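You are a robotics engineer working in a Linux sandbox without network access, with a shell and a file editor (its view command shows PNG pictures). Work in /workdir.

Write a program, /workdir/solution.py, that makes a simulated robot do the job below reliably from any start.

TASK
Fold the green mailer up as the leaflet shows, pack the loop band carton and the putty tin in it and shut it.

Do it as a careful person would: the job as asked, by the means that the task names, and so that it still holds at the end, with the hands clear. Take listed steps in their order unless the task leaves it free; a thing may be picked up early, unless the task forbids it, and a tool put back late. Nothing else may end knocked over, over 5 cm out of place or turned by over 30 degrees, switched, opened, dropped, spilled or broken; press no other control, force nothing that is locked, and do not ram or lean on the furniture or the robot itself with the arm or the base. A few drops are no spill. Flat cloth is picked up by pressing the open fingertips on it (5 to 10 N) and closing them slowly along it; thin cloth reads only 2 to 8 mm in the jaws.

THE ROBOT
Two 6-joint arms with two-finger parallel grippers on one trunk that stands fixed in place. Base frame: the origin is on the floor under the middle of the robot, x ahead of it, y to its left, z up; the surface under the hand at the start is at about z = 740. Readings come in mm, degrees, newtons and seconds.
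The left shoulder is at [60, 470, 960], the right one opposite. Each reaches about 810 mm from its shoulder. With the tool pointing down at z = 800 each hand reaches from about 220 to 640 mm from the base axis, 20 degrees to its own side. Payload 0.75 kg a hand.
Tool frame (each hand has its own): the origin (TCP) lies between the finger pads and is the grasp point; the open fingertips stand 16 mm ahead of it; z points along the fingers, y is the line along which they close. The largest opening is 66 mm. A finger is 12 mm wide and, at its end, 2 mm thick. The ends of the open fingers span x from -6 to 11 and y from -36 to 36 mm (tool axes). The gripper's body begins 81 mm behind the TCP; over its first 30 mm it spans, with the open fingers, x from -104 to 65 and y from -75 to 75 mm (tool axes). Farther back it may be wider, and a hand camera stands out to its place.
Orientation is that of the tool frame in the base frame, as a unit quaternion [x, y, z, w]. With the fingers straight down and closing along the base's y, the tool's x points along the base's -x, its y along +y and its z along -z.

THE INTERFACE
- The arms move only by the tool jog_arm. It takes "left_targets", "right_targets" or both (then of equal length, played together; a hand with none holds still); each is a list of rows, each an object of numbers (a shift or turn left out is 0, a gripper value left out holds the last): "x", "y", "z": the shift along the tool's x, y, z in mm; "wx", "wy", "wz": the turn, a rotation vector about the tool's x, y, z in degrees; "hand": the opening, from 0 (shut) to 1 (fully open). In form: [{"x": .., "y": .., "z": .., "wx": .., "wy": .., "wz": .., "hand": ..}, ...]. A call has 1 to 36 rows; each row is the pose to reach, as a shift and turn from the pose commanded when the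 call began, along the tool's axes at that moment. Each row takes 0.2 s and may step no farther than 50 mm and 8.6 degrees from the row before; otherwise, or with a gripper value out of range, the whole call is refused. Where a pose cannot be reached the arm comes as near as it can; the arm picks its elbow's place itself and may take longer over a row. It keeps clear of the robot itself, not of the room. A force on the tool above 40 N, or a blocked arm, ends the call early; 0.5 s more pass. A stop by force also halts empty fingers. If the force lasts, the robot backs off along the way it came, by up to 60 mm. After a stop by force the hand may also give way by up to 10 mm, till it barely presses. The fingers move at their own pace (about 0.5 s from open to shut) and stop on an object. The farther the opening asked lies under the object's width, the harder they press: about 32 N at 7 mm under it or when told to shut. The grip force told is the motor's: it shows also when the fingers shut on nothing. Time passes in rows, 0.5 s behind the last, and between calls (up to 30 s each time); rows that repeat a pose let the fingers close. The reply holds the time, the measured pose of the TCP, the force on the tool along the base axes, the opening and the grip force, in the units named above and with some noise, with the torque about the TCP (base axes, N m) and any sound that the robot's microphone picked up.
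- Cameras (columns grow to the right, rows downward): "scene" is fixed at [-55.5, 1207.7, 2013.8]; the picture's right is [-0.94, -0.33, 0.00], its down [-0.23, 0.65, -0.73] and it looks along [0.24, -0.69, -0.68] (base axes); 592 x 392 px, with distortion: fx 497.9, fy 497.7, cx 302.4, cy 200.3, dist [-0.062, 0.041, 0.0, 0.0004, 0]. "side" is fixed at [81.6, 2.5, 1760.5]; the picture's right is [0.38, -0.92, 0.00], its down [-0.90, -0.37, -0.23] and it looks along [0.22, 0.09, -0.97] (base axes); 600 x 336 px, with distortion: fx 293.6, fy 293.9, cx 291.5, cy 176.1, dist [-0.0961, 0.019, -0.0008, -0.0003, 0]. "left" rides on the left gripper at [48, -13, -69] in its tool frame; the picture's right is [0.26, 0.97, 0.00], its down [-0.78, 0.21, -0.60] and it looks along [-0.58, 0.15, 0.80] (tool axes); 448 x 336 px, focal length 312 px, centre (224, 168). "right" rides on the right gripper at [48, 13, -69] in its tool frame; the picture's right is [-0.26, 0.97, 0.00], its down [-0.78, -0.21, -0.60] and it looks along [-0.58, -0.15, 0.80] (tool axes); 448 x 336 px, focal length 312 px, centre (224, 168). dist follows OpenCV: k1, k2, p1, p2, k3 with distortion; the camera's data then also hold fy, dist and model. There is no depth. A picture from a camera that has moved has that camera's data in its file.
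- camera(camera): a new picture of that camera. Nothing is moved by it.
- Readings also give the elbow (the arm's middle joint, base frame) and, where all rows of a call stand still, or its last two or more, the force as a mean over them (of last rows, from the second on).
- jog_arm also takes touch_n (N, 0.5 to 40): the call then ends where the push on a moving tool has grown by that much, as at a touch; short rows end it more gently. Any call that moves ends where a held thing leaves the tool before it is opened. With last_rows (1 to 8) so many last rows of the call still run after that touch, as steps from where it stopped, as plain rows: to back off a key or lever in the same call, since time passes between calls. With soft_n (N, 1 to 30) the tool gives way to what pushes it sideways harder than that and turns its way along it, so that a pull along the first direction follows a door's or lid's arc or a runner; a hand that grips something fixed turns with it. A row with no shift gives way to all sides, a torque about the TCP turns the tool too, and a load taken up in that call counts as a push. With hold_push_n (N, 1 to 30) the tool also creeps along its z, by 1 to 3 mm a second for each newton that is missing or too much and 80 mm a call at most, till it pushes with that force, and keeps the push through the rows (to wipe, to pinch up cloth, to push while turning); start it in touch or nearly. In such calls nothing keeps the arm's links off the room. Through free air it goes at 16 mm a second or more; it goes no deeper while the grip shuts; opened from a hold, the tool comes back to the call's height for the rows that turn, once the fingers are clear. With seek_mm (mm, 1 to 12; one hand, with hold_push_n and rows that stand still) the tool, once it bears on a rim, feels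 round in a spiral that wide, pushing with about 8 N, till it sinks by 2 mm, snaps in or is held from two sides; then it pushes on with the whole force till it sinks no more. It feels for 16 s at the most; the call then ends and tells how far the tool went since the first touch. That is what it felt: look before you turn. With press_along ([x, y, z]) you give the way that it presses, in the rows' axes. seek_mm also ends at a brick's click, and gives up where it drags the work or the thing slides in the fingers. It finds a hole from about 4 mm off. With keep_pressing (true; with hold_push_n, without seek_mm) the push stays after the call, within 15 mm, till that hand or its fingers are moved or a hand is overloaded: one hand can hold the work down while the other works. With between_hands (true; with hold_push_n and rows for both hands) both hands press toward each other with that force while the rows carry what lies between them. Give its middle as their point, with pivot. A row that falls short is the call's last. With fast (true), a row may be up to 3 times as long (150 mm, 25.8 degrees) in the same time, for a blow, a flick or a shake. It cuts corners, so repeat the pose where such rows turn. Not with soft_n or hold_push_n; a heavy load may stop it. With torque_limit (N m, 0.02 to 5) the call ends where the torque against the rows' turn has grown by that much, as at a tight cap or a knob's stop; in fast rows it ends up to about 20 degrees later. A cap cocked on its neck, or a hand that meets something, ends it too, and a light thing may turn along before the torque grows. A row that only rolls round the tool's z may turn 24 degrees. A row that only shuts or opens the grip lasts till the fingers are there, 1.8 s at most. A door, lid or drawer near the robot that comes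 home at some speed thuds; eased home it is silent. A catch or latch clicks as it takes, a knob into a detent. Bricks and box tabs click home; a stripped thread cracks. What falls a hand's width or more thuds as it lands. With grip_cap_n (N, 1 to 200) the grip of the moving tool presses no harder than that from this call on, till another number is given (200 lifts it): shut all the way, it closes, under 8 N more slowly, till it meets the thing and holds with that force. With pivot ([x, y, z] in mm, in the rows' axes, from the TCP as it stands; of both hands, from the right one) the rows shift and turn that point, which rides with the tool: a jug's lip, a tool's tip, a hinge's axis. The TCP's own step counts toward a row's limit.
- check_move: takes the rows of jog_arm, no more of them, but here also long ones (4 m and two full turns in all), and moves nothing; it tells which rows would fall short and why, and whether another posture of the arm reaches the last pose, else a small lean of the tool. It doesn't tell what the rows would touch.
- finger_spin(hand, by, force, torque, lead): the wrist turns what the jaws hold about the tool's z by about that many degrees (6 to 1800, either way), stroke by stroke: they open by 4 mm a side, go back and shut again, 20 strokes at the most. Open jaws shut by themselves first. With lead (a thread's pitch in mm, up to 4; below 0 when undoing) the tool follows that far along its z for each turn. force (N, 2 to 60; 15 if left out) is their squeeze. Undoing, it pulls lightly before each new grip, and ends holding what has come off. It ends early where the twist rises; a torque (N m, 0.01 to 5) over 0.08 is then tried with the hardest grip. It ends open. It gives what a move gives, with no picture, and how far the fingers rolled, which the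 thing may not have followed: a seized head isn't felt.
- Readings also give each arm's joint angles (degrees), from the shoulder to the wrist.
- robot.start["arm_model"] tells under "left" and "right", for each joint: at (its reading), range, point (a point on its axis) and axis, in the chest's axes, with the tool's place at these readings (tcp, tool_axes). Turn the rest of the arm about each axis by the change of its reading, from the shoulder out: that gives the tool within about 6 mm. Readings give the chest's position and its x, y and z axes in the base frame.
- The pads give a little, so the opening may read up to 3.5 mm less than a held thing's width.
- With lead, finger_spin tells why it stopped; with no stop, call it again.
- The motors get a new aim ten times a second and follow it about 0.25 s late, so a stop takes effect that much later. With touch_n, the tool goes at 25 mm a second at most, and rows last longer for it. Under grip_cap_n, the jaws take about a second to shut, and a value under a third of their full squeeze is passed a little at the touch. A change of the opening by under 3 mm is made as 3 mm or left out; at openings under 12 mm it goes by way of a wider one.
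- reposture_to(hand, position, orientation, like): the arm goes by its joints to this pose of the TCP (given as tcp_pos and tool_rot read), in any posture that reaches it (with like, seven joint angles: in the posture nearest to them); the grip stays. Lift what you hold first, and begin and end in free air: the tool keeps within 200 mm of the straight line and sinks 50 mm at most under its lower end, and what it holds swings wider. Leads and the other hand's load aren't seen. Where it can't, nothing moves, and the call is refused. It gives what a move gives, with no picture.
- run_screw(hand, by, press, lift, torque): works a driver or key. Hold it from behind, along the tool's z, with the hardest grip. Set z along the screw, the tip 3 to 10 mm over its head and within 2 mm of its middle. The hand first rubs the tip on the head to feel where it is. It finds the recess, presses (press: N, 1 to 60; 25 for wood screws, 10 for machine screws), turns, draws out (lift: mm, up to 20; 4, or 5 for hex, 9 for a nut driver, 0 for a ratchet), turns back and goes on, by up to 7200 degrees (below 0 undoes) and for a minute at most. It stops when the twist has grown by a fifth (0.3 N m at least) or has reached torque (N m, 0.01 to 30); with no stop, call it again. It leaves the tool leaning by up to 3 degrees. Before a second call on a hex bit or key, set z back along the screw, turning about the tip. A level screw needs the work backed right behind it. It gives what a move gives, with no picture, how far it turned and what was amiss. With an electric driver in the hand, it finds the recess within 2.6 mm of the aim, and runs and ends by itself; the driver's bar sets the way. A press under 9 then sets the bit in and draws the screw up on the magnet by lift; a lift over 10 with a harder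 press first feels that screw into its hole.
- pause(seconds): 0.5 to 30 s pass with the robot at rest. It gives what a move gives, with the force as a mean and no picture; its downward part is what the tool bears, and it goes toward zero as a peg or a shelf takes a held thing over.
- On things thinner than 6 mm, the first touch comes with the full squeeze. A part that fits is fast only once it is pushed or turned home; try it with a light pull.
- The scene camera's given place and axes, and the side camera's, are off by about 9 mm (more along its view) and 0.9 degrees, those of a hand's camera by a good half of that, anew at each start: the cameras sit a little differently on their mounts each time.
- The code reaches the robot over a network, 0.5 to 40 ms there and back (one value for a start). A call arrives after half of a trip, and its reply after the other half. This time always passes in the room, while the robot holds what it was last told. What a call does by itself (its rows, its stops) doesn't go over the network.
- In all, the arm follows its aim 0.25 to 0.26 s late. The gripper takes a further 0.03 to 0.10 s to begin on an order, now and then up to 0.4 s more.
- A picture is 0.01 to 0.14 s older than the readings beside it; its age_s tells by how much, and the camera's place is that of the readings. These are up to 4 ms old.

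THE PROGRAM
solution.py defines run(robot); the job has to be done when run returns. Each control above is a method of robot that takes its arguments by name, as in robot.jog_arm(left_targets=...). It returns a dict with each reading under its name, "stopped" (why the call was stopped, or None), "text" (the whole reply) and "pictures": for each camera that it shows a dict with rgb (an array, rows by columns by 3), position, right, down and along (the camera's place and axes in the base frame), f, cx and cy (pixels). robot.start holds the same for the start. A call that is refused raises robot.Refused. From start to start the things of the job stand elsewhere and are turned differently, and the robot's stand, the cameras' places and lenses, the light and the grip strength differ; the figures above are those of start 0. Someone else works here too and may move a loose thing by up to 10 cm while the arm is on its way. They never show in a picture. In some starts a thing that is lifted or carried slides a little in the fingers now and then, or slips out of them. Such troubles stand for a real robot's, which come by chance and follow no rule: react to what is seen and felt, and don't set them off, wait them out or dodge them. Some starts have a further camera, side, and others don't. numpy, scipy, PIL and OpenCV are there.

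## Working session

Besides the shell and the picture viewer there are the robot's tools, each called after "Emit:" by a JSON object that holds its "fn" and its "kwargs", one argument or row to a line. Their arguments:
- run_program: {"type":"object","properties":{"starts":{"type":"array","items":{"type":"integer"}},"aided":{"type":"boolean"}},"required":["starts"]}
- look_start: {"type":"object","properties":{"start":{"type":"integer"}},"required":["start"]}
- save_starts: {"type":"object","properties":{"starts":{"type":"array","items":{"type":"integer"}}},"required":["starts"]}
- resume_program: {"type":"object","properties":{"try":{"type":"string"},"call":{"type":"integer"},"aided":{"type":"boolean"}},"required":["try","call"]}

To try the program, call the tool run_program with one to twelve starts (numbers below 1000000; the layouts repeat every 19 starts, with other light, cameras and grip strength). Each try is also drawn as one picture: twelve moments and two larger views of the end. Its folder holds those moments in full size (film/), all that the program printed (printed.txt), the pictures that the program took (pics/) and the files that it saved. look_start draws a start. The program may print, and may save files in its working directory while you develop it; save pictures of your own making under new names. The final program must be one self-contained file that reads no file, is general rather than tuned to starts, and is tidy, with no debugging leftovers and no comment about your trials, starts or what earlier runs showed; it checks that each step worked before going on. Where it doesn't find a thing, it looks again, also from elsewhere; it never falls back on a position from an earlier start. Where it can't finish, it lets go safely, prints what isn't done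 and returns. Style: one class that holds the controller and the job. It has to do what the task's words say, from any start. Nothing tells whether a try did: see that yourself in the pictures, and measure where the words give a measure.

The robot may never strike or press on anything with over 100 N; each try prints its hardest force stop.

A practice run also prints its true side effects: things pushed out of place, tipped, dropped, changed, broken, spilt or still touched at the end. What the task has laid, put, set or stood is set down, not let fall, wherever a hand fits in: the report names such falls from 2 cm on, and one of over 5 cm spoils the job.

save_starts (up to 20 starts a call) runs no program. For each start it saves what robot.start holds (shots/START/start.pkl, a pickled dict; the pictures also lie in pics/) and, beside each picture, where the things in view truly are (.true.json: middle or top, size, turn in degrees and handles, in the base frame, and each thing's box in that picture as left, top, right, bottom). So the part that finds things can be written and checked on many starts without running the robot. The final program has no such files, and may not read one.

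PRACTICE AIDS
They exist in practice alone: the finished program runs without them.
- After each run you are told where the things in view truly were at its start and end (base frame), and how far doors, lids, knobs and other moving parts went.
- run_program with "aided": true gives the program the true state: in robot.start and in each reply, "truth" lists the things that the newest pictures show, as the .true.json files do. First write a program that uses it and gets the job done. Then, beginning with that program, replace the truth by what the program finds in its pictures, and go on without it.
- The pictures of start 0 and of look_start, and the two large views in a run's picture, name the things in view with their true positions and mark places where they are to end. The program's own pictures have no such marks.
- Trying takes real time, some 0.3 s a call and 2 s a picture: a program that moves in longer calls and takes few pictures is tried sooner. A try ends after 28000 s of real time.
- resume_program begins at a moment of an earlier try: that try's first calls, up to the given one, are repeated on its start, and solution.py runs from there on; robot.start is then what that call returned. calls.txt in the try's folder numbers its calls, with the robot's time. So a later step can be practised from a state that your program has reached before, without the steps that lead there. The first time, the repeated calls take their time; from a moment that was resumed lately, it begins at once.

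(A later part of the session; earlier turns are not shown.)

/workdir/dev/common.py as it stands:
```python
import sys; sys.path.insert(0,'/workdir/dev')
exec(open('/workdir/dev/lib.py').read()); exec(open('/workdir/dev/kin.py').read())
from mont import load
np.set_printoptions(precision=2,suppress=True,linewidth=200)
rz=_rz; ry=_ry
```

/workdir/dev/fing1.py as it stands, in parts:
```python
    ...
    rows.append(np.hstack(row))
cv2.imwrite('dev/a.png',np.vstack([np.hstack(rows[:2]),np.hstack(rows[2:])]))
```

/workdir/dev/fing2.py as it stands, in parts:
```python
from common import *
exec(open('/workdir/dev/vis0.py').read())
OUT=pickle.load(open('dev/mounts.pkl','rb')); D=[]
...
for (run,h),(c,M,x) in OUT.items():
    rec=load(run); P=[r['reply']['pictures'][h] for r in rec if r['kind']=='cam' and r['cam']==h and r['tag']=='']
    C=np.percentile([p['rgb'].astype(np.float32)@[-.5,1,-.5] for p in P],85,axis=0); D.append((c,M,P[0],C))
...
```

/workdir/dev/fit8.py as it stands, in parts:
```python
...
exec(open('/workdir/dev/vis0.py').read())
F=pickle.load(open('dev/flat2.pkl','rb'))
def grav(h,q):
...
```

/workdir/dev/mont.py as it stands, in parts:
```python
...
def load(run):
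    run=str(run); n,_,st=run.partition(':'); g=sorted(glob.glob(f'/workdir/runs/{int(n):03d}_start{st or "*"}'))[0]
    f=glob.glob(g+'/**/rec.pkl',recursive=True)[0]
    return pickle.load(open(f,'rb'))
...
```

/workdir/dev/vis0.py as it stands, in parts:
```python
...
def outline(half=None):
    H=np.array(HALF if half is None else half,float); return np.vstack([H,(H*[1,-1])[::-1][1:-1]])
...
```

```bash
cd /workdir
mkdir -p src && cat > src/a_head.py <<'E'
"""Folds the green mailer, packs the carton and the tin in it and shuts it.

Lengths are in mm, forces in N. Mailer frame: origin under the middle of the floor, u toward the
lid, v to the left, w up. The pose of a hand is the point between its fingertips and its tool axes.
"""
from collections import namedtuple

import cv2
import numpy as np
from scipy import ndimage
from scipy.optimize import least_squares
from scipy.spatial.transform import Rotation

HANDS = ('left', 'right')
SIDE = {'left': 1, 'right': -1}
TABLE = 740.0
X, Y, Z = np.eye(3)

# The arms: lengths, ranges, and how far the soft joints (degrees) yield to a torque (N m).
UPPER_ARM, FOREARM, HAND_LENGTH = np.array([60.0, 0.0, 300.0]), 300.0, 199.7
JOINT_MIN = np.radians([-175, -104, 2, -175, -105, -175])
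JOINT_MAX = np.radians([175, 70, 178, 175, 126, 175])
JOINT_GIVE = np.array([0.2, 0.14, 0.21, 0.4, 0.35, 0.5])
JOINT_BIAS = np.array([-0.06, 0.05, 0.0, 0.04, 0.17, 0.0])
JOINT_DRAG = np.array([0.12, 0.25, 0.33, 0.13, 0.19, 0.13])
TIP = np.array([3.9, 0.0, 16.0])
OPENING = 66.0
FINGER_LINES = np.array([[(-9.67, 35.24, -10), (-1.05, 33, 16)], [(-1.05, 33, 16), (8.91, 33, 16)],
                         [(8.91, 34.67, 16), (14.49, 45.26, -10)]])

# The left half of the flat blank's outline.
CARD = 3.0
HALF_OUTLINE = [
    (-113, 0), (-116.2, 8.5), (-124.1, 11.2), (-124.1, 95), (-122.1, 95), (-120, 127.1), (-106.2, 152),
    (-67.5, 152), (-65, 149), (-65, 95), (-61.7, 98.3), (-62.6, 161.3), (-58.5, 161.3), (-55.4, 228.5),
    (-45, 228.5), (-43, 229.7), (-22, 229.7), (-20, 228.5), (20, 228.5), (22, 229.7), (43, 229.7),
    (45, 228.5), (55.4, 228.5), (58.5, 161.3), (62.6, 161.3), (61.7, 98.3), (65, 95), (65, 149),
    (67.5, 152), (106.2, 152), (120, 127.1), (122.1, 95), (124.1, 95), (124.1, 87.2), (127.5, 87.2),
    (129.5, 98.4), (138.5, 112.3), (153.3, 125.7), (177.4, 140.7), (218.6, 140.7), (237.5, 87.2),
    (244.5, 87.4), (244.5, 82.2), (281.4, 82.2), (290, 79.4), (297.1, 73.2), (301, 63.4), (301, 0)]
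OUTLINE = np.array(HALF_OUTLINE + [(u, -v) for u, v in HALF_OUTLINE[-2:0:-1]], float)

Pose = namedtuple('Pose', 'p R gap push', defaults=(None, (0.0, 0.0, 0.0)))


class Failed(Exception):
    """A step that cannot be finished."""


def unit(v):
    v = np.asarray(v, float)
    return v / np.linalg.norm(v)


def sin(degrees):
    return np.sin(np.radians(degrees))


def cos(degrees):
    return np.cos(np.radians(degrees))


def turn(rotvec):
    """The matrix of a rotation vector given in degrees."""
    return cv2.Rodrigues(np.radians(np.asarray(rotvec, float)))[0]


def rotvec(R):
    return Rotation.from_matrix(R).as_rotvec(degrees=True)


def tool_axes(fingers, back):
    """Tool axes from the way the fingers point and, roughly, the side that the camera is on."""
    z = unit(fingers)
    x = unit(back - z * (z @ back))
    return np.column_stack([x, np.cross(z, x), z])


def about_y(a):
    c, s = np.cos(a), np.sin(a)
    return np.array([[c, 0, s], [0, 1, 0], [-s, 0, c]])


def about_z(a):
    c, s = np.cos(a), np.sin(a)
    return np.array([[c, -s, 0], [s, c, 0], [0, 0, 1]])


def shoulder(hand):
    return np.array([60.0, 470.0 * SIDE[hand], 960.0])


def forward(hand, q):
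    """TCP, tool axes, joint axes and a point on each axis, for the joint angles q (radians)."""
    side, base = SIDE[hand], shoulder(hand)
    waist = about_z(-side * q[0])
    upper = waist @ about_y(q[1])
    fore = upper @ about_y(q[2])
    rolled = fore @ about_z(-side * q[3])
    R = rolled @ about_y(q[4]) @ about_z(-side * q[5])
    elbow = base + upper @ UPPER_ARM
    wrist = elbow + fore[:, 2] * FOREARM
    axes = np.array([-side * Z, waist[:, 1], waist[:, 1], -side * fore[:, 2], rolled[:, 1], -side * R[:, 2]])
    return wrist + R[:, 2] * HAND_LENGTH, R, axes, np.array([base, base, elbow, wrist, wrist, wrist])


def inverse(hand, p, R):
    """The joint angles for a pose of the TCP, with elbow up and wrist down; None if out of reach."""
    side, wrist = SIDE[hand], p - R[:, 2] * HAND_LENGTH - shoulder(hand)
    upper, kink = np.linalg.norm(UPPER_ARM), np.arctan2(UPPER_ARM[0], UPPER_ARM[2])
    stretch = (wrist @ wrist - upper ** 2 - FOREARM ** 2) / (2 * upper * FOREARM)
    if abs(stretch) > 1:
        return None
    bend, heading = np.arccos(stretch), np.arctan2(wrist[1], wrist[0])
    lift = (np.arctan2(np.hypot(*wrist[:2]), wrist[2])
            - np.arctan2(FOREARM * np.sin(bend), upper + FOREARM * np.cos(bend)))
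    M = (about_z(heading) @ about_y(lift + bend)).T @ R
    return np.array([-side * heading, lift - kink, bend + kink, -side * np.arctan2(M[1, 2], M[0, 2]),
                     np.arccos(np.clip(M[2, 2], -1, 1)), -side * np.arctan2(M[2, 1], -M[2, 0])])


def project(picture, place, axes, points):
    """The pixels of points, for a camera at place with the axes right, down and along as columns."""
    d = (points - place) @ axes
    x, y = np.moveaxis(d[..., :2] / np.maximum(d[..., 2:], 1.0), -1, 0)
    if 'dist' in picture:
        k1, k2, p1, p2, k3 = picture['dist']
        r = np.minimum(x * x + y * y, 3)
        gain = 1 + k1 * r + k2 * r * r + k3 * r ** 3
        x, y = x * gain + 2 * p1 * x * y + p2 * (r + 2 * x * x), y * gain + p1 * (r + 2 * y * y) + 2 * p2 * x * y
    return np.stack([picture['f'] * x + picture['cx'], picture.get('fy', picture['f']) * y + picture['cy']], -1)


def camera_pose(picture):
    U, _, V = np.linalg.svd(np.array([picture['right'], picture['down'], picture['along']], float).T)
    return np.array(picture['position'], float), U @ V


def sample(image, pixels, outside=0.0):
    return ndimage.map_coordinates(image, [pixels[..., 1], pixels[..., 0]], order=1, cval=outside)


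def chroma(rgb):
    return rgb.astype(np.float32) @ np.float32([-0.5, 1, -0.5])


def greenness(rgb):
    f = cv2.GaussianBlur(rgb.astype(np.float32), (0, 0), 0.7)
    return (f[..., 1] - np.maximum(f[..., 0], f[..., 2] - 2)) / (f.mean(-1) + 12)


def edge_points(polygon, step):
    """Points along a polygon's sides and the direction of the side at each."""
    points, ways = [], []
    for a, b in zip(polygon, np.roll(polygon, -1, 0)):
        length = np.linalg.norm(b - a)
        if length >= 6:
            n = max(1, int((length - 4) / step))
            points.append(a + ((2 + (np.arange(n) + 0.5) / n * (length - 4)) / length)[:, None] * (b - a))
            ways.append(np.tile((b - a) / length, (n, 1)))
    return np.vstack(points), np.vstack(ways)


def edge_normals(picture, camera, points, ways, outward):
    """Pixels of edge points and the unit normals of the edges there, on the side of outward."""
    pixels = project(picture, *camera, points)
    along = project(picture, *camera, points + 0.5 * ways) - pixels
    normals = np.column_stack([-along[:, 1], along[:, 0]])
    normals *= np.sign((normals * (project(picture, *camera, points + 0.5 * outward) - pixels)).sum(1))[:, None]
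    return pixels, normals / (np.linalg.norm(normals, axis=1)[:, None] + 1e-9)


def half_level(image, pixels, normals):
    """How far along the normals a nearby fall of the image lies, and how high it is."""
    profile = sample(image, pixels[:, None] + np.arange(-4, 4.1, 0.5)[:, None] * normals[:, None])
    high, low = profile[:, :3].mean(1), profile[:, -3:].mean(1)
    return 0.5 * ((profile[:, 2:-2] - low[:, None]) / (high - low + 1e-6)[:, None]).sum(1) - 3.25, high - low


E
cat > src/b_arm.py <<'E'
class MailerPacker:
    """The controller of both arms and the job."""

    def __init__(self, robot):
        self.robot = robot
        self.reading = robot.start
        self.command = {}
        self.drift = {hand: np.zeros(6) for hand in HANDS}
        self.aim = {}
        self.errors = {hand: np.zeros(18) for hand in HANDS}
        self.mount = {}
        self.clear_view = {}
        self.sightings = []
        self.box = None
        for hand in HANDS:
            place, axes = camera_pose(robot.start['pictures'][hand])
            p, R = forward(hand, self.joints(hand))[:2]
            self.mount[hand] = R.T @ (place - p), R.T @ axes
            self.aim[hand] = self.pose(hand)

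    # ---------------------------------------------------------------- where the hands truly are

    def joints(self, hand):
        R = Rotation.from_quat(self.reading[hand + '_tool_rot']).as_matrix()
        q = inverse(hand, np.array(self.reading[hand + '_tcp_pos'], float), R)
        return q if q is not None else np.radians(np.delete(self.reading[hand + '_joint angles'], 2))

    def true_tool(self, hand, q, errors=None):
        """The TCP and tool axes at the joint readings q, with the arm's errors taken out.

        errors: six joint offsets, shift and turn of the arm's base, shift and turn of its camera.
        """
        e = self.errors[hand] if errors is None else errors
        p, R = forward(hand, q + np.radians(e[:6]))[:2]
        lean = turn(e[9:12])
        return shoulder(hand) + e[6:9] + lean @ (p - shoulder(hand)), lean @ R

    def true_camera(self, hand, q, errors=None):
        e = self.errors[hand] if errors is None else errors
        p, R = self.true_tool(hand, q, e)
        place, axes = self.mount[hand]
        return p + R @ (place + e[12:15]), R @ turn(e[15:18]) @ axes

    def pose(self, hand):
        p, R = self.true_tool(hand, self.joints(hand))
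        return Pose(p + R @ TIP, R, self.reading[hand + '_gripper_width'])

    def joints_for(self, hand, pose):
        """The joint readings at which the hand truly has this pose; None if it cannot."""
        e = self.errors[hand]
        back = turn(-e[9:12])
        q = inverse(hand, shoulder(hand) + back @ (pose.p - pose.R @ TIP - shoulder(hand) - e[6:9]), back @ pose.R)
        if q is None:
            return None
        q = q - np.radians(e[:6])
        return q if (q > JOINT_MIN + 0.03).all() and (q < JOINT_MAX - 0.03).all() and q[2] > 0.3 else None

    # ---------------------------------------------------------------- moving

    @staticmethod
    def loads(hand, q, push):
        """The joint torques (N m) that bear the arm's weight, and those that make the push."""
        p, R, axes, points = forward(hand, q)
        masses = ((0.8, points[1:3].mean(0), 2), (0.75, points[2:4].mean(0), 3),
                  (0.9, points[3] + R @ [-15, 0, 75], 6))
        weight = np.zeros(6)
        for mass, centre, n in masses:
            weight[:n] += 9.81e-3 * mass * np.cross(axes, centre - points)[:n, 2]
        return weight, 1e-3 * np.cross(axes, p + R @ TIP - points) @ np.asarray(push, float)

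    def motor_pose(self, hand, q, push, drift):
        """What to command so that the soft, dragging joints come to rest at q."""
        weight, work = self.loads(hand, q, push)
        drag = JOINT_DRAG + np.array([0, 0.07 * abs(weight[1]), 0, 0, 0, 0])
        return forward(hand, q + np.radians(JOINT_BIAS + JOINT_GIVE * (weight + work) + drag * drift))[:2]

    def anchor(self, hand):
        """Commands the present pose anew, so that later shifts start from a known command."""
        here = self.pose(hand)
        self.drift[hand] = np.zeros(6)
        p, R = self.motor_pose(hand, self.joints(hand), here.push, 0.0)
        self.reading = self.robot.reposture_to(hand=hand, position=p.tolist(),
                                               orientation=Rotation.from_matrix(R).as_quat().tolist())
        self.command[hand], self.aim[hand] = (p, R), here._replace(gap=self.aim[hand].gap)

    def steps(self, paths, speed, spin):
        """Both hands' paths cut into rows; a path that is shorter waits at its end."""
        rows = {hand: [] for hand in paths}
        last = {hand: self.aim[hand] for hand in paths}
        for k in range(max(map(len, paths.values()))):
            goals = {hand: path[min(k, len(path) - 1)] for hand, path in paths.items()}
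            turns = {hand: rotvec(last[hand].R.T @ goal.R) for hand, goal in goals.items()}
            n = max(max(np.linalg.norm(goal.p - last[hand].p) / speed, np.linalg.norm(turns[hand]) / spin)
                    for hand, goal in goals.items())
            n = max(1, int(np.ceil(5 * n - 1e-6)))
            for hand, goal in goals.items():
                a = last[hand]
                gap = a.gap if goal.gap is None else goal.gap
                for t in np.arange(1, n + 1) / n:
                    rows[hand].append(Pose(a.p + t * (goal.p - a.p), a.R @ turn(t * turns[hand]),
                                           a.gap + t * (gap - a.gap),
                                           (1 - t) * np.asarray(a.push) + t * np.asarray(goal.push)))
                last[hand] = rows[hand][-1]
        return rows

    def move(self, speed=150.0, spin=33.0, rest=0, **paths):
        """Takes the hands along straight pieces through lists of poses (mm/s, degrees/s)."""
        paths = {hand: [path] if isinstance(path, Pose) else list(path) for hand, path in paths.items()}
        rows = self.steps(paths, speed, spin)
        plan = {}
        for hand in rows:
            plan[hand] = self.motor_rows(hand, rows[hand] + rows[hand][-1:] * rest)
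        count = len(next(iter(plan.values())))
        for first in range(0, count, 36):
            if not self.play({hand: plan[hand][first:first + 36] for hand in plan}):
                return False
        return True

    def motor_rows(self, hand, poses):
        drift, rows = self.drift[hand], []
        q = self.joints_for(hand, self.aim[hand])
        q = self.joints(hand) if q is None else q
        strain = np.degrees(q) + JOINT_GIVE * self.loads(hand, q, self.aim[hand].push)[1]
        for pose in poses:
            q = self.joints_for(hand, pose)
            if q is None:
                raise Failed(f'the {hand} hand cannot reach {np.round(pose.p).tolist()}')
            before, strain = strain, np.degrees(q) + JOINT_GIVE * self.loads(hand, q, pose.push)[1]
            drift = np.clip(drift + (strain - before) / 0.15, -1, 1)
            rows.append((pose, drift, self.motor_pose(hand, q, pose.push, drift)))
        return rows

    def play(self, plan):
        """One call of jog_arm; tells whether it ran to its end."""
        targets = {}
        for hand, rows in plan.items():
            p0, R0 = self.command[hand]
            targets[hand + '_targets'] = [
                dict(zip(('x', 'y', 'z', 'wx', 'wy', 'wz', 'hand'),
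                         map(float, [*R0.T @ (p - p0), *rotvec(R0.T @ R), np.clip(pose.gap / OPENING, 0, 1)])))
                for pose, _, (p, R) in rows]
        self.reading = self.robot.jog_arm(**targets)
        whole = not self.reading['stopped'] and 'out of reach' not in self.reading['text']
        for hand, rows in plan.items():
            self.aim[hand], self.drift[hand], self.command[hand] = rows[-1]
            if not whole:
                self.aim[hand], self.command[hand] = self.pose(hand), forward(hand, self.joints(hand))[:2]
        return whole

    def swing(self, **goals):
        """Takes the hands to their goals through free air, joint by joint."""
        paths = {}
        for hand, goal in goals.items():
            a, b = self.joints(hand), self.joints_for(hand, goal)
            if b is None:
                raise Failed(f'the {hand} hand cannot reach {np.round(goal.p).tolist()}')
            low = min(self.aim[hand].p[2], goal.p[2])
            paths[hand] = []
            for t in np.linspace(0, 1, 7)[1:-1]:
                p, R = self.true_tool(hand, a + t * (b - a))
                p = p + R @ TIP
                paths[hand].append(Pose(np.append(p[:2], max(p[2], low)), R, goal.gap))
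            paths[hand].append(goal)
        return self.move(speed=190.0, spin=35.0, rest=1, **paths)

    # ---------------------------------------------------------------- the mailer's frame

    def at(self, u, v, w):
        return np.array([*self.box[:2], TABLE]) + self.way(u, v, w)

    def way(self, u, v, w):
        return about_z(np.radians(self.box[2])) @ np.array([u, v, w], float)

    def local(self, p):
        return about_z(-np.radians(self.box[2])) @ (p - np.array([*self.box[:2], TABLE]))

E
cat > src/c_calib.py <<'E'
    # ---------------------------------------------------------------- finding the flat blank

    def look(self, hand):
        picture = dict(self.robot.camera(camera=hand)['pictures'][hand], hand=hand, q=self.joints(hand))
        picture['green'], picture['chroma'] = greenness(picture['rgb']), chroma(picture['rgb'])
        return picture

    def find_blank(self, views):
        """Place and heading of the flat blank from (picture, camera) pairs, and how well it fits."""
        cell = 4.0
        xs, ys = np.arange(-150, 800, cell), np.arange(-700, 700, cell)
        grid = np.stack([*np.meshgrid(xs, ys), np.full((len(ys), len(xs)), TABLE + CARD)], -1)
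        votes = np.zeros(grid.shape[:2], np.float32)
        for picture, camera in views:
            green, light = greenness(picture['rgb']), picture['rgb'].mean(-1)
            card = green > 0.1
            level = np.median(light[card]) if card.sum() > 200 else 80.0
            vote = card.astype(np.float32) - (~card & (light > 1.15 * level))
            votes += sample(vote, project(picture, *camera, grid)) * ((grid - camera[0]) @ camera[1][:, 2] > 50)
        votes, best = np.clip(votes, -1, 1), (0.0, None)
        for heading in np.arange(-60, 61, 2.0):
            shape = np.zeros((171, 171), np.uint8)
            corners = OUTLINE @ about_z(np.radians(heading))[:2, :2].T / cell + 85
            cv2.fillPoly(shape, [np.int32(np.round(corners * 8))], 1, shift=3)
            template = 2.0 * shape - cv2.dilate(shape, np.ones((11, 11), np.uint8))
            score = cv2.matchTemplate(votes, template.astype(np.float32), cv2.TM_CCORR) / np.abs(template).sum()
            row, column = np.unravel_index(score.argmax(), score.shape)
            if score.max() > best[0]:
                best = score.max(), np.array([xs[column + 85], ys[row + 85], heading])
        return best[1], best[0]

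    def trace_outline(self, picture, ranges):
        """Fits a hand camera's pose to the flat blank's outline; gives the edge points found."""
        points, ways = (np.column_stack([a, np.zeros(len(a))]) for a in edge_points(OUTLINE, 3.0))
        points, outward = points + CARD * Z, np.cross(Z, ways)
        green = picture['green'] / max(0.15, np.median(picture['green'][picture['green'] > 0.1]))
        usable = self.clear_view[picture['hand']].astype(np.float32)
        place, axes = self.true_camera(picture['hand'], picture['q'])
        place, axes = self.local(place), about_z(-np.radians(self.box[2])) @ axes
        pivot, x = place - 100 * axes[:, 2], np.zeros(6)

        def camera(x):
            R = turn(x[3:] / 3.5)
            return pivot + R @ (place - pivot) + x[:3], R @ axes

        for reach in ranges:
            pixels, normals = edge_normals(picture, camera(x), points, ways, outward)
            shifts = np.arange(-reach - 2, reach + 2.1, 0.5)
            line = pixels[:, None] + shifts[:, None] * normals[:, None]
            g, free = sample(green, line), sample(usable, line) > 0.99
            falls = ((g[:, 4:-5] >= 0.5) & (g[:, 5:-4] < 0.5) & (g[:, :-9] > 0.6) & (g[:, 9:] < 0.35)
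                     & free[:, :-9] & free[:, 9:])
            shift = shifts[4:-5][np.where(falls, np.abs(shifts[4:-5]), np.inf).argmin(1)] + 0.25
            ahead = (points - camera(x)[0]) @ camera(x)[1][:, 2] > 30
            found = falls.any(1) & ahead
            if reach <= 5:
                fine, height = half_level(picture['chroma'], pixels + shift[:, None] * normals, normals)
                shift, found = shift + fine, found & (height > 8)
            if found.sum() < 30:
                return None
            seen, edges, normals = points[found], (pixels + shift[:, None] * normals)[found], normals[found]
            fit = least_squares(
                lambda x: np.append(((project(picture, *camera(x), seen) - edges) * normals).sum(1), x * reach / 150),
                x, loss='cauchy', f_scale=max(0.5, reach / 4))
            x = fit.x
        good = np.flatnonzero(np.abs(fit.fun[:-6]) < 1)
        in_view = (sample(usable, pixels) > 0.99) & ahead
        if len(good) < max(40, 0.6 * in_view.sum()):
            return None
        good = good[np.linspace(0, len(good) - 1, 40).astype(int)]
        return dict(picture, points=seen[good], edges=edges[good], normals=normals[good])

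    def trace_fingers(self, hand, pictures):
        """Finds the open fingers' outlines, and with them where the camera sits on the hand."""
        backdrop = cv2.GaussianBlur(np.max([p['chroma'] for p in pictures], 0), (0, 0), 0.6)
        dark = np.max([p['rgb'].mean(-1) for p in pictures], 0)
        fingers = (backdrop < 0.35 * np.percentile(backdrop, 70)) & (dark < 0.75 * np.percentile(dark, 90))
        self.clear_view[hand] = ~ndimage.binary_dilation(ndimage.binary_opening(fingers, iterations=2), iterations=4)
        t = np.linspace(0.2, 0.8, 6)[:, None]
        lines = np.vstack([FINGER_LINES, FINGER_LINES * [1, -1, 1]])
        points = np.vstack([a + t * (b - a) for a, b in lines])
        ways = np.repeat([unit(b - a) for a, b in lines], len(t), 0)
        inward = np.repeat([X, -Z, -X] * 2, len(t), 0)
        place, axes = self.mount[hand]
        picture = pictures[0]
        pixels, normals = edge_normals(picture, (place, axes), points, ways, inward)
        shifts = np.stack(np.meshgrid(*[np.arange(-15, 15.1, 1.0)] * 3), -1).reshape(-1, 1, 3)
        tries = project(picture, place, axes, points - shifts)
        soft = cv2.GaussianBlur(backdrop, (0, 0), 2.0)
        x = shifts[(sample(soft, tries - 3 * normals) - sample(soft, tries + 3 * normals)).sum(1).argmax(), 0]
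        for _ in range(4):
            pixels, normals = edge_normals(picture, (place + x, axes), points, ways, inward)
            shift, height = half_level(backdrop, pixels, normals)
            found = height > 8
            edges = pixels + np.clip(shift, -3, 3)[:, None] * normals
            fit = least_squares(lambda x: ((project(picture, place + x, axes, points) - edges) * normals).sum(1)[found],
                                x, loss='soft_l1')
            x = fit.x
        if found.mean() < 0.7 or np.median(np.abs(fit.fun)) > 0.8:
            return False
        self.errors[hand][12:15] = x
        self.sightings.append(dict(picture, q=None, points=points[found], edges=edges[found], normals=normals[found]))
        return True

    def adjust(self):
        """Fits both arms' errors and the blank's place to all sightings."""
        spread = np.tile([3, 2, 2, 3, 3, 3, 3, 3, 3, 0.5, 0.5, 0.5, 6, 6, 6, 0.3, 0.3, 0.3], 2)

        def misses(x):
            errors, heading = dict(zip(HANDS, x[:36].reshape(2, 18))), about_z(np.radians(x[38]))
            parts = [0.6 * x[:36] / spread]
            for s in self.sightings:
                e, points = errors[s['hand']], s['points']
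                if s['q'] is None:
                    place, axes = self.mount[s['hand']]
                    camera = place + e[12:15], turn(e[15:18]) @ axes
                else:
                    camera, points = self.true_camera(s['hand'], s['q'], e), points @ heading.T + [*x[36:38], TABLE]
                parts.append(((project(s, *camera, points) - s['edges']) * s['normals']).sum(1) * 0.5)
            return np.concatenate(parts)

        fit = least_squares(misses, np.concatenate([self.errors['left'], self.errors['right'], self.box]), method='lm')
        self.errors, self.box = dict(zip(HANDS, fit.x[:36].reshape(2, 18))), fit.x[36:]
        for hand in HANDS:
            self.aim[hand] = self.pose(hand)._replace(gap=self.aim[hand].gap)
        return 2 * np.sqrt(np.mean(fit.fun[36:] ** 2))

    def view_pose(self, hand, spot, distance, tilt, heading, roll):
        """The hand's pose from which its camera sees the spot in the middle of the picture."""
        outward = np.arctan2(*(spot - shoulder(hand))[1::-1]) + np.radians(SIDE[hand] * heading)
        R = about_z(outward) @ turn(-tilt * Y) @ turn(SIDE[hand] * roll * Z) @ tool_axes(-Z, -X)
        place, axes = self.mount[hand]
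        return Pose(spot - distance * R @ axes[:, 2] + R @ (TIP - place), R, OPENING)

    def park_pose(self, hand):
        return Pose(np.array([340.0, 400.0 * SIDE[hand], 980.0]), tool_axes(-Z, -X), OPENING)

    def survey(self):
        """Finds the blank and, by looking at it from many sides, the errors of arms and cameras."""
        for hand in HANDS:
            self.anchor(hand)
        self.swing(**{hand: self.park_pose(hand) for hand in HANDS})
        fixed = [self.robot.camera(camera=c)['pictures'][c] for c in self.robot.start['pictures'] if c not in HANDS]
        self.box, score = self.find_blank([(picture, camera_pose(picture)) for picture in fixed])
        self.note('blank', self.box, score)
        for hand in HANDS:
            pictures = []
            for u, v, distance, *angles in SURVEY_VIEWS:
                pose = self.view_pose(hand, self.at(u, SIDE[hand] * v, 0), distance, *angles)
                if self.joints_for(hand, pose) is None:
                    self.note('no view', hand, u, v)
                    continue
                self.swing(**{hand: pose})
                pictures.append(self.look(hand))
            self.swing(**{hand: self.park_pose(hand)})
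            self.note('fingers', self.trace_fingers(hand, pictures))
            self.take_in(pictures)

    def take_in(self, pictures):
        """Adds the pictures to the sightings; each that fits makes the others easier to fit."""
        waiting = list(pictures)
        for _ in range(2):
            for picture in list(waiting):
                sighting = self.trace_outline(picture, (45, 30, 20, 12, 8, 5, 3, 3))
                if sighting:
                    self.sightings.append(sighting)
                    waiting = [p for p in waiting if p is not picture]
                    miss = self.adjust()
                self.note('traced', sighting is not None, sighting and miss)

E
cat > dev/t1.py <<'E'
import pickle,sys
src=''.join(open(f'/workdir/src/{n}.py').read() for n in ('a_head','b_arm','c_calib')); exec(src)
np.set_printoptions(precision=1,suppress=True,linewidth=200)
class R: pass
VIEWS=[(70,20,380,0,0,0),(40,60,300,-10,0,60),(60,40,260,15,0,-60),(120,60,300,20,0,10),(-30,150,220,-5,0,100),(0,140,200,25,50,-40),(60,140,220,20,-50,40),(100,90,190,-15,0,-20)]
for k in range(19):
    r=R(); r.start=pickle.load(open(f'/workdir/shots/{k}/start.pkl','rb')); m=MailerPacker(r)
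    import json,glob
    T=[x for f in glob.glob(f'/workdir/shots/{k}/pics/*scene.true.json') for x in (lambda j:j['things'] if isinstance(j,dict) else j)(json.load(open(f))) if x['name']=='green mailer'][0]
    t=np.array([*T['centre'][:2],T['yaw']+90])
    P=r.start['pictures']; b,s=m.find_blank([(P[c],camera_pose(P[c])) for c in ('scene','side')]); b2,s2=m.find_blank([(P[c],camera_pose(P[c])) for c in ('scene',)])
    m.box=t
    ok=[''.join('.' if m.joints_for(h,m.view_pose(h,m.at(u,SIDE[h]*v,0),*a)) is not None else 'X' for u,v,*a in VIEWS) for h in HANDS]
    print(k,t,b-t,round(float(s),2),b2-t,round(float(s2),2),ok)
for h in HANDS:
    m.box=np.array([300,0,0.])
    for u,v,*a in VIEWS:
        p=m.view_pose(h,m.at(u,SIDE[h]*v,0),*a); q=m.joints_for(h,p); print(p.p,None if q is None else np.degrees(q))
E
python3 dev/t1.py
```

```text
0 [348.  68. -17.] [10.  0.  1.] 0.75 [-10. -28.  -1.] 0.71 ['........', '.X......']
1 [303.  65. -12.] [  3. -13.   0.] 0.76 [-21.  -9.   0.] 0.77 ['........', '........']
2 [350.  25. -34.] [4. 3. 2.] 0.87 [4. 7. 2.] 0.92 ['.X.....X', '........']
3 [319.  31.  20.] [-17.  13.   0.] 0.86 [-21.  17.   0.] 0.92 ['........', '.X.....X']
4 [273.  41.   2.] [1. 7. 0.] 0.77 [-7. 15.  0.] 0.75 ['........', '........']
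5 [325.  42. -34.] [1. 2. 0.] 0.7 [ 13. -38.   0.] 0.64 ['........', '........']
6 [314.  20. -24.] [4. 8. 0.] 0.83 [16. 16. -2.] 0.85 ['........', '........']
7 [256.  30.  24.] [ 6. 14.  0.] 0.78 [-2. 26.  0.] 0.81 ['........', '........']
8 [327.  32.  26.] [-17.   8.   0.] 0.85 [-21.   8.   0.] 0.91 ['........', '.X.....X']
9 [ 272. -114.   -6.] [-26. -18.   0.] 0.77 [-26. -22.   0.] 0.83 ['.X.....X', '........']
10 [308. -12.  14.] [-10.  16.   0.] 0.9 [-10.  20.   0.] 0.9 ['........', '........']
11 [296.  -4.   2.] [-2. -8.  0.] 0.89 [ -6. -12.   2.] 0.91 ['........', '........']
12 [305. -42. -15.] [ 1. -2. -1.] 0.89 [ 1. -6.  1.] 0.93 ['.X......', '........']
13 [306.  11.  16.] [0. 9. 0.] 0.91 [ 0. 13.  0.] 0.91 ['........', '........']
14 [281.  88. -19.] [ 13. -12.   1.] 0.77 [ 17. -16.   1.] 0.73 ['........', '.X......']
15 [256.  21. -19.] [-6.  7. -1.] 0.74 [-22.   7.  -1.] 0.77 ['........', '........']
16 [311. -11.   2.] [ 3. 15.  0.] 0.79 [ 3. 27.  0.] 0.59 ['........', '........']
17 [337.  22. -39.] [5. 6. 1.] 0.84 [13.  6.  1.] 0.88 ['.X.....X', '........']
18 [324. -86.  12.] [-10.  10.   0.] 0.77 [-10.  10.   0.] 0.61 ['.X......', '........']
[233.3 139.1 959.7] [62.3  5.3 99.7 -0.  75.   6.9]
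[229.   -5.2 899.5] [69.  41.5 55.   2.3 93.3 73.3]
[364.2 171.6 839.6] [ 43.4  15.2 112.9   5.   37.3 -75.2]
[268.3 149.9 844.5] [ 58.7   6.2 126.5  -7.3  27.8  25.8]
[227.7  71.5 828.1] [ 66.3  27.7  93.4   0.9  63.9 109.1]
[210.8 179.  780.4] [ 77.8  15.4 133.2 -47.5  33.4  74.6]
[302.1 227.4 808.6] [ 34.2  10.9 129.4  32.4  34.9 -49.6]
[374.  130.5 822.5] [ 47.5  41.7  70.7  -0.2  82.6 -20.6]
[ 231.9 -139.2  958.9] [ 62.5   5.2 100.    0.   74.8   7. ]
[228.1   6.2 898.6] [69.1 41.7 54.8  2.3 93.3 73.4]
[ 363.7 -172.7  838.4] [ 43.4  15.2 113.3   5.   37.  -75.4]
[ 267.1 -149.3  843.5] [ 58.9   6.3 126.6  -7.5  27.6  26.2]
[227.9 -70.2 827.2] [ 66.3  28.   93.1   0.9  63.9 109.2]
[ 209.8 -178.8  779.1] [ 77.9  15.7 133.2 -47.7  33.3  75. ]
[ 300.6 -227.2  807.9] [ 34.4  10.9 129.7  32.6  34.6 -49.6]
[ 372.5 -131.   822.1] [ 47.6  41.5  71.2  -0.2  82.3 -20.6]
```

```bash
cd /workdir && cat > dev/plat.py <<'E'
from common import *
exec(open('/workdir/dev/vis0.py').read())
F=pickle.load(open('dev/flat2.pkl','rb'))
S=[f for f in F if f['run']=='10:16' and f['inl']>.9]
sel=[]
for f in S:
    c=f['B'][0]+f['B'][1]@f['c']; M=f['B'][1]@f['M']
    P=np.array([[150,y,850.] for y in range(-600,600,20)]); q=project(f['p'],c,M,P); ok=(q[:,0]>0)&(q[:,0]<448)&(q[:,1]>0)&(q[:,1]<336)&((P-c)@M[:,2]>30)
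    sel.append((ok.sum(),f,c,M))
sel.sort(key=lambda t:-t[0]); ims=[]
for n,f,c,M in sel[:6]:
    im=f['p']['rgb'][:,:,::-1].copy()
    for x,z,col in ((150,833,(0,0,255)),(150,900,(255,0,0)),(130,740,(0,255,255))):
        P=np.array([[x,y,z] for y in range(-600,600,10)],float); q=project(f['p'],c,M,P)
        for t in q[(P-c)@M[:,2]>30]: cv2.circle(im,(int(t[0]),int(t[1])),1,col,-1)
    cv2.putText(im,f"{f['k']} {c.round()}",(4,16),0,.5,(0,0,255),1); ims.append(im)
cv2.imwrite('dev/a.png',np.vstack([np.hstack(ims[:3]),np.hstack(ims[3:])]))
E
python3 dev/plat.py
```

```text
(no output)
```

View /workdir/dev/a.png

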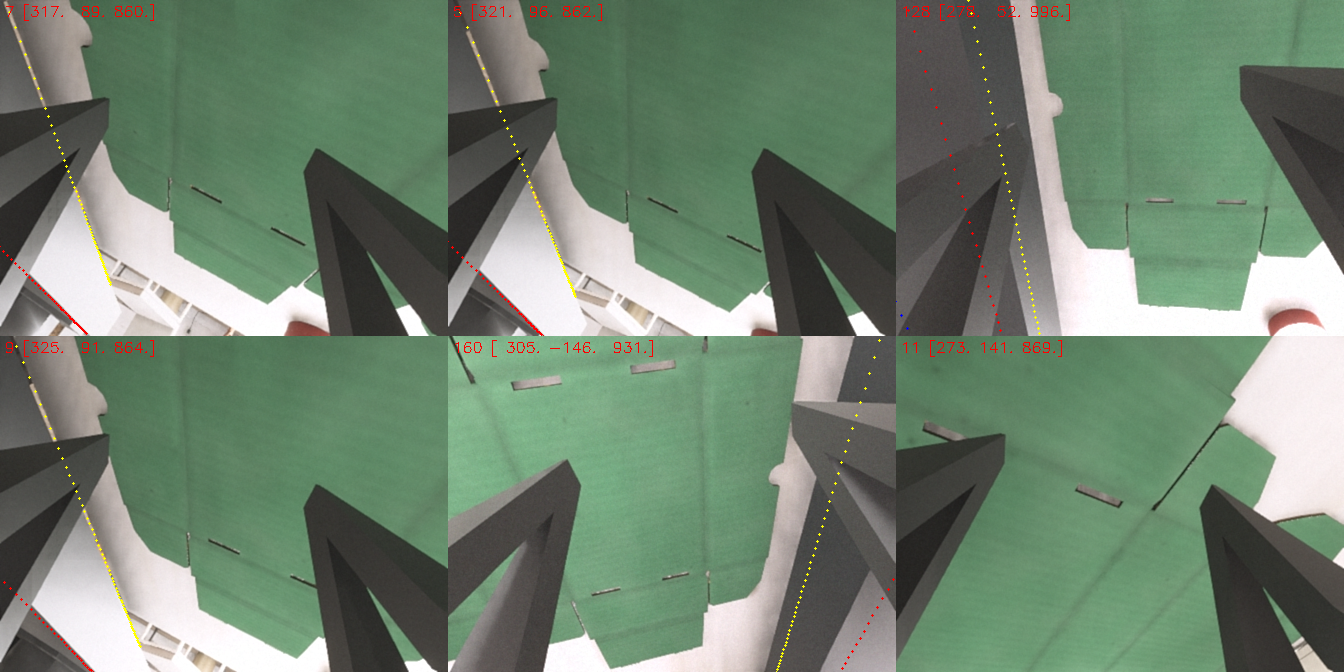

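```bash
cd /workdir && cat >> dev/plat.py <<'E'
ims=[]
for i in (1,2,4):
    n,f,c,M=sel[i]
    Yy,Zz=np.meshgrid(np.arange(-700,300,2.),np.arange(880,700,-.5)); q=project(f['p'],c,M,np.stack([np.full_like(Yy,150),Yy,Zz],-1)).astype(np.float32)
    im=cv2.remap(f['p']['rgb'][:,:,::-1],q[...,0],q[...,1],cv2.INTER_LINEAR)
    for z in range(720,880,20): cv2.line(im,(0,(880-z)*2),(500,(880-z)*2),(0,0,255),1); cv2.putText(im,str(z),(2,(880-z)*2-2),0,.4,(0,255,255))
    cv2.putText(im,f"{f['k']} {c.round()}",(44,16),0,.5,(0,0,255),1); ims.append(im)
cv2.imwrite('dev/a.png',np.hstack(ims))
E
python3 dev/plat.py
```

```text
(no output)
```

View /workdir/dev/a.png

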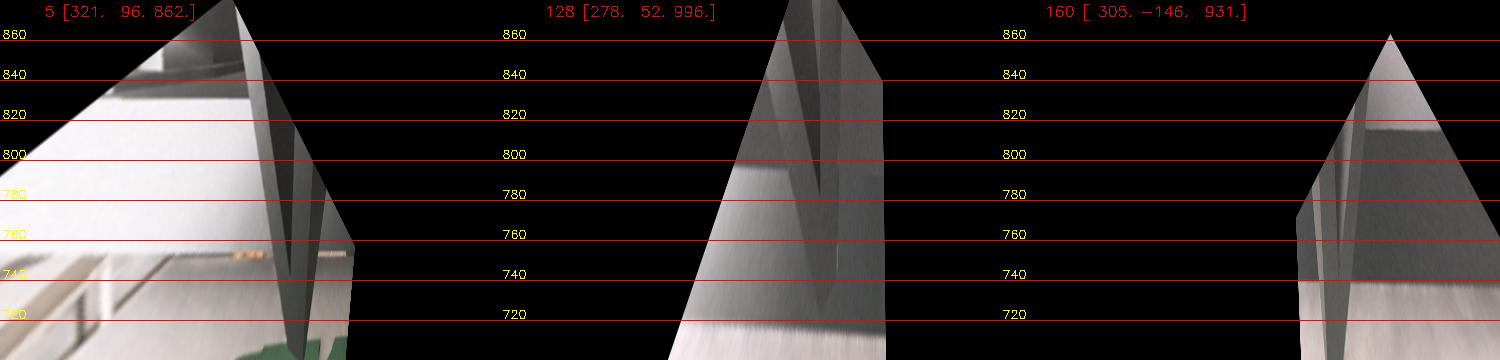

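```bash
cd /workdir
python3 - <<'E'
import re
p='/workdir/src/a_head.py'; s=open(p).read()
s=s.replace('''# The left half''','''HAND_HULL = np.array([(x, y, z) for x in (-104, 65) for y in (-75, 75) for z in (-81, -111)]
                     + [(x, y, -200) for x in (-40, 40) for y in (-40, 40)], float)
STAND_FRONT, STAND_TOP = 175.0, 835.0

# Views of the flat blank: u, v of the spot looked at, distance, tilt, heading and roll of the hand.
SURVEY_VIEWS = [(70, 20, 380, 0, 0, 0), (40, 110, 300, -10, 0, 60), (0, 170, 240, 0, 0, 95), (30, 140, 240, 25, 50, -10),
                (120, 60, 300, 20, 0, 10), (60, 40, 260, 15, 0, -60), (60, 140, 220, 20, -50, 40),
                (90, 120, 190, -10, 0, -20)]

# The left half''')
open(p,'w').write(s)
p='/workdir/src/b_arm.py'; s=open(p).read()
s=s.replace('''    # ---------------------------------------------------------------- moving
''','''    @staticmethod
    def room(pose):
        """How far the hand's body is from the table and from the stand that the arms are on."""
        body = pose.p + (HAND_HULL - TIP) @ pose.R.T
        points = np.vstack([body, (body + pose.p) / 2, pose.p])
        return min(body[:, 2].min() - TABLE, np.maximum(points[:, 0] - STAND_FRONT, points[:, 2] - STAND_TOP).min())

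    # ---------------------------------------------------------------- moving
''')
open(p,'w').write(s)
p='/workdir/src/c_calib.py'; s=open(p).read()
s=s.replace('''                pose = self.view_pose(hand, self.at(u, SIDE[hand] * v, 0), distance, *angles)
                if self.joints_for(hand, pose) is None:
                    self.note('no view', hand, u, v)
                    continue
                self.swing(**{hand: pose})
                pictures.append(self.look(hand))
''','''                for step in (0, 25, 50, 75):
                    spot = self.at(u, SIDE[hand] * v, 0) + step * SIDE[hand] * Y
                    pose = self.view_pose(hand, spot, distance, *angles)
                    pose.p[:] += max(0, 25 - self.room(pose)) * (X + Z) + max(0, TABLE + 60 - pose.p[2]) * Z
                    if self.joints_for(hand, pose) is not None:
                        self.swing(**{hand: pose})
                        pictures.append(self.look(hand))
                        break
''')
open(p,'w').write(s)
E
cat > dev/d.py <<'E'

import pickle, time, traceback
class Spy:
    def __init__(s,robot,dev): s._r=robot; s._d=dev; s.start=robot.start; s.Refused=robot.Refused
    def __getattr__(s,name):
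        def call(**kw):
            r=getattr(s._r,name)(**kw); s._d.seen(name,kw,r); return r
        return call
def fmt(v,d=0):
    if isinstance(v,(np.ndarray,list,tuple)): return ','.join(fmt(t,d) for t in v)
    if isinstance(v,(float,np.floating)): return f'{v:.{d}f}'
    return str(v)
class Dev(MailerPacker):
    def __init__(s,robot):
        s.f=open('log.txt','w'); s.rec=[]; s.n=0; s.tag=''; s.loud=False; s.angles={}; s.truth=robot.start.get('truth'); s.snaps={}; s.tbox=None
        MailerPacker.__init__(s,Spy(robot,s))
    def note(s,*a): print(s.n,*[fmt(x,2) for x in a],file=s.f,flush=True)
    def tsum(s):
        t=s.truth or []; o=[]
        for x in t:
            n=x['name']
            if n=='green mailer': s.tbox=np.array([*x['centre'][:2],x['yaw']+90.]); o.append('@%d,%d,%d y%d t%d'%(*x['centre'],x['yaw']+90,x['tilt']))
            elif 'now' in x:
                k=''.join(w[0] for w in n.split()[2:]).upper(); s.angles[k]=x['now']
                if abs(x['now'])>0.5: o.append(k+':%g'%x['now'])
        return ' '.join(sorted(o))
    def seen(s,name,kw,r):
        s.n+=1
        if 'truth' in r: s.truth=r['truth']
        d=dict(kind='cam' if name=='camera' else name,n=s.n,tag=s.tag,cam=kw.get('camera'),reply=dict(r),state={k:v for k,v in s.reading.items() if k not in('pictures','text','truth')},box=None if s.box is None else s.box.copy(),errors={h:e.copy() for h,e in s.errors.items()})
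        s.rec.append(d); t=s.tsum()
        if name=='camera' and s.loud: s.note('cam',kw['camera'],s.tag,t)
    def play(s,plan):
        ok=MailerPacker.play(s,plan); r=s.reading
        extra=[l[:110] for l in r['text'].split('\n') if not l.startswith(('t:','left_','right_','chest','left joints allow','right joints allow','truth','stop'))]
        if s.loud or not ok or extra:
            o=[]
            for h,rows in plan.items():
                a=rows[-1][0]; p=s.pose(h); B=about_z(-np.radians(s.box[2])) if s.box is not None else np.eye(3)
                o.append(f"{h[0]} {fmt(s.local(a.p)) if s.box is not None else ''} e {fmt(B@(p.p-a.p),1)} F {fmt(B@r[h+'_ft_force'])} g{p.gap:.0f}")
            s.note(s.tag,' | '.join(o),(r['stopped'] or '')[:60],*extra,s.tsum())
        return ok
    def shot(s,*cams,tag=None):
        if tag is not None: s.tag=tag
        for c in cams: s.robot.camera(camera=c)
    SKIP=('robot','f','rec','snaps','reading','truth')
    def snap(s,name):
        st={k:v for k,v in s.__dict__.items() if k not in s.SKIP}; st['aim']={h:tuple(a) for h,a in s.aim.items()}
        pickle.dump(st,open(f'snap_{name}.pkl','wb')); s.note('SNAP',name)
    def restore(s,run,name):
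        st=pickle.load(open(f'/workdir/runs/{run}/snap_{name}.pkl','rb')); s.__dict__.update(st); s.aim={h:Pose(*a) for h,a in st['aim'].items()}
def run(robot):
    d=Dev(robot)
    try: main(d)
    except Exception: d.note(traceback.format_exc()[-700:])
    finally: pickle.dump(d.rec,open('rec.pkl','wb'))
E
cat > dev/mk2.sh <<'E'
#!/bin/sh
cd /workdir; cat src/*.py dev/d.py "$@" > solution.py; python3 -m py_compile solution.py
E
chmod +x dev/mk2.sh
cat > dev/e6.py <<'E'
def main(d):
    d.survey()
    for h in HANDS: d.note(h,d.errors[h])
    d.note('box',d.box,d.tbox); d.snap('cal'); d.loud=True
    for h in HANDS:
        s=SIDE[h]
        for name,uv,f in (('table',(-20,s*255),(0,0,-1)),('card',(0,s*130),(0,0,-1)),('card',(0,s*130),(0,-s*.7,-.7)),('card',(60,s*30),(0,-s*.5,-.8))):
            R=tool_axes(d.way(*f),d.way(0,s,0) if f[1]==0 else -d.way(0,-s,1)); w=3 if name=='card' else 0; d.tag=name
            d.swing(**{h:Pose(d.at(*uv,60),R,0)})
            d.move(**{h:Pose(d.at(*uv,w+10),R,0)},speed=60)
            for F in (5,10,15,0):
                d.move(**{h:Pose(d.at(*uv,w),R,0,-F*Z)},speed=20,rest=2)
            d.move(**{h:Pose(d.at(*uv,60),R,0)})
        d.swing(**{h:d.park_pose(h)})
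E
dev/mk2.sh dev/e6.py
```

```text
(no output)
```

Emit:
{"fn": "run_program", "kwargs": {
  "starts": [16],
  "aided": true
}}

```text
start 16: the program ran to its end; ended at 146 s after 97 calls; force stops 0; side effects: none; picture: runs/012_start16/film.png
truly, at the start (base frame, mm): green mailer middle [311.0, -11.0, 741.0], turned -88.0 degrees; loop band carton middle [234.0, 358.0, 749.0], turned -5.0 degrees; green mailer inside top [315.0, -11.0, 743.0], turned -88.0 degrees; putty tin middle [430.0, -255.0, 749.0], turned 87.0 degrees; green mailer right outer wall middle [314.0, -141.0, 741.0], turned to 0.0 degrees (shut 90.0, open 0.0); green mailer right back ear middle [406.0, -131.0, 741.0], turned to 0.0 degrees (shut 90.0, open 0.0); green mailer right wall top middle [315.0, -176.0, 741.0], turned to 0.0 degrees (shut 90.0, open 0.0); green mailer back wall middle [404.0, -8.0, 741.0], turned to -0.0 degrees (shut 90.0, open 0.0); green mailer right inner wall middle [316.0, -210.0, 741.0], turned to 0.0 degrees (shut 90.0, open 0.0); green mailer right front ear middle [222.0, -136.0, 741.0], turned to -0.0 degrees (shut 90.0, open 0.0); green mailer front wall middle [218.0, -13.0, 741.0], turned to 0.0 degrees (shut 90.0, open 0.0); green mailer left outer wall middle [307.0, 119.0, 741.0], turned to 0.0 degrees (shut 90.0, open 0.0); green mailer left wall top middle [306.0, 154.0, 741.0], turned to 0.0 degrees (shut 90.0, open 0.0); green mailer left back ear middle [399.0, 114.0, 741.0], turned to 0.0 degrees (shut 90.0, open 0.0); green mailer left inner wall middle [305.0, 188.0, 741.0], turned to 0.0 degrees (shut 90.0, open 0.0); green mailer right lid wing middle [499.0, -116.0, 741.0], turned to 0.0 degrees (shut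 90.0, open 0.0)
truly, at the end (base frame, mm): green mailer middle [314.0, -11.0, 741.0], turned -88.0 degrees; loop band carton middle [234.0, 358.0, 749.0], turned -5.0 degrees; green mailer inside top [318.0, -11.0, 743.0], turned -88.0 degrees; putty tin middle [430.0, -255.0, 749.0], turned 87.0 degrees; thumb nut middle [400.0, 425.0, 747.0], turned 180.0 degrees; thumb nut middle [400.0, 485.0, 747.0], turned 180.0 degrees; thumb nut middle [460.0, 425.0, 747.0], turned 180.0 degrees; thumb nut middle [460.0, 485.0, 747.0], turned 180.0 degrees; cover rail middle [430.0, 554.0, 744.0], turned 0.0 degrees; green mailer right inner wall middle [320.0, -210.0, 742.0], turned to -0.0 degrees (shut 90.0, open 0.0); green mailer left inner wall middle [308.0, 188.0, 742.0], turned to -0.0 degrees (shut 90.0, open 0.0); green mailer right wall top middle [319.0, -176.0, 742.0], turned to 0.4 degrees (shut 90.0, open 0.0); cover rail middle [430.0, 610.0, 744.0], turned 0.0 degrees; green mailer left wall top middle [309.0, 154.0, 742.0], turned to 0.4 degrees (shut 90.0, open 0.0); green mailer right outer wall middle [318.0, -141.0, 742.0], turned to 0.1 degrees (shut 90.0, open 0.0); green mailer left outer wall middle [310.0, 119.0, 742.0], turned to 0.0 degrees (shut 90.0, open 0.0)
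truly, parts that move: green mailer right outer wall turns from 90 (shut) to 0 (open) degrees: 0 at the start, 0 to 0.1 on the way, 0.1 at the end; green mailer right back ear turns from 90 (shut) to 0 (open) degrees: 0 at the start, 0 to 0 on the way, 0 at the end; green mailer right wall top turns from 90 (shut) to 0 (open) degrees: 0 at the start, 0 to 0.4 on the way, 0.4 at the end; green mailer back wall turns from 90 (shut) to 0 (open) degrees: -0 at the start, -0 to -0 on the way, 0 at the end; green mailer right inner wall turns from 90 (shut) to 0 (open) degrees: 0 at the start, 0 to 0 on the way, -0 at the end; green mailer right front ear turns from 90 (shut) to 0 (open) degrees: -0 at the start, -0 to -0 on the way, 0 at the end; green mailer front wall turns from 90 (shut) to 0 (open) degrees: 0 at the start, 0 to 0 on the way, 0 at the end; green mailer left outer wall turns from 90 (shut) to 0 (open) degrees: 0 at the start, -0.1 to 0 on the way, 0 at the end
```

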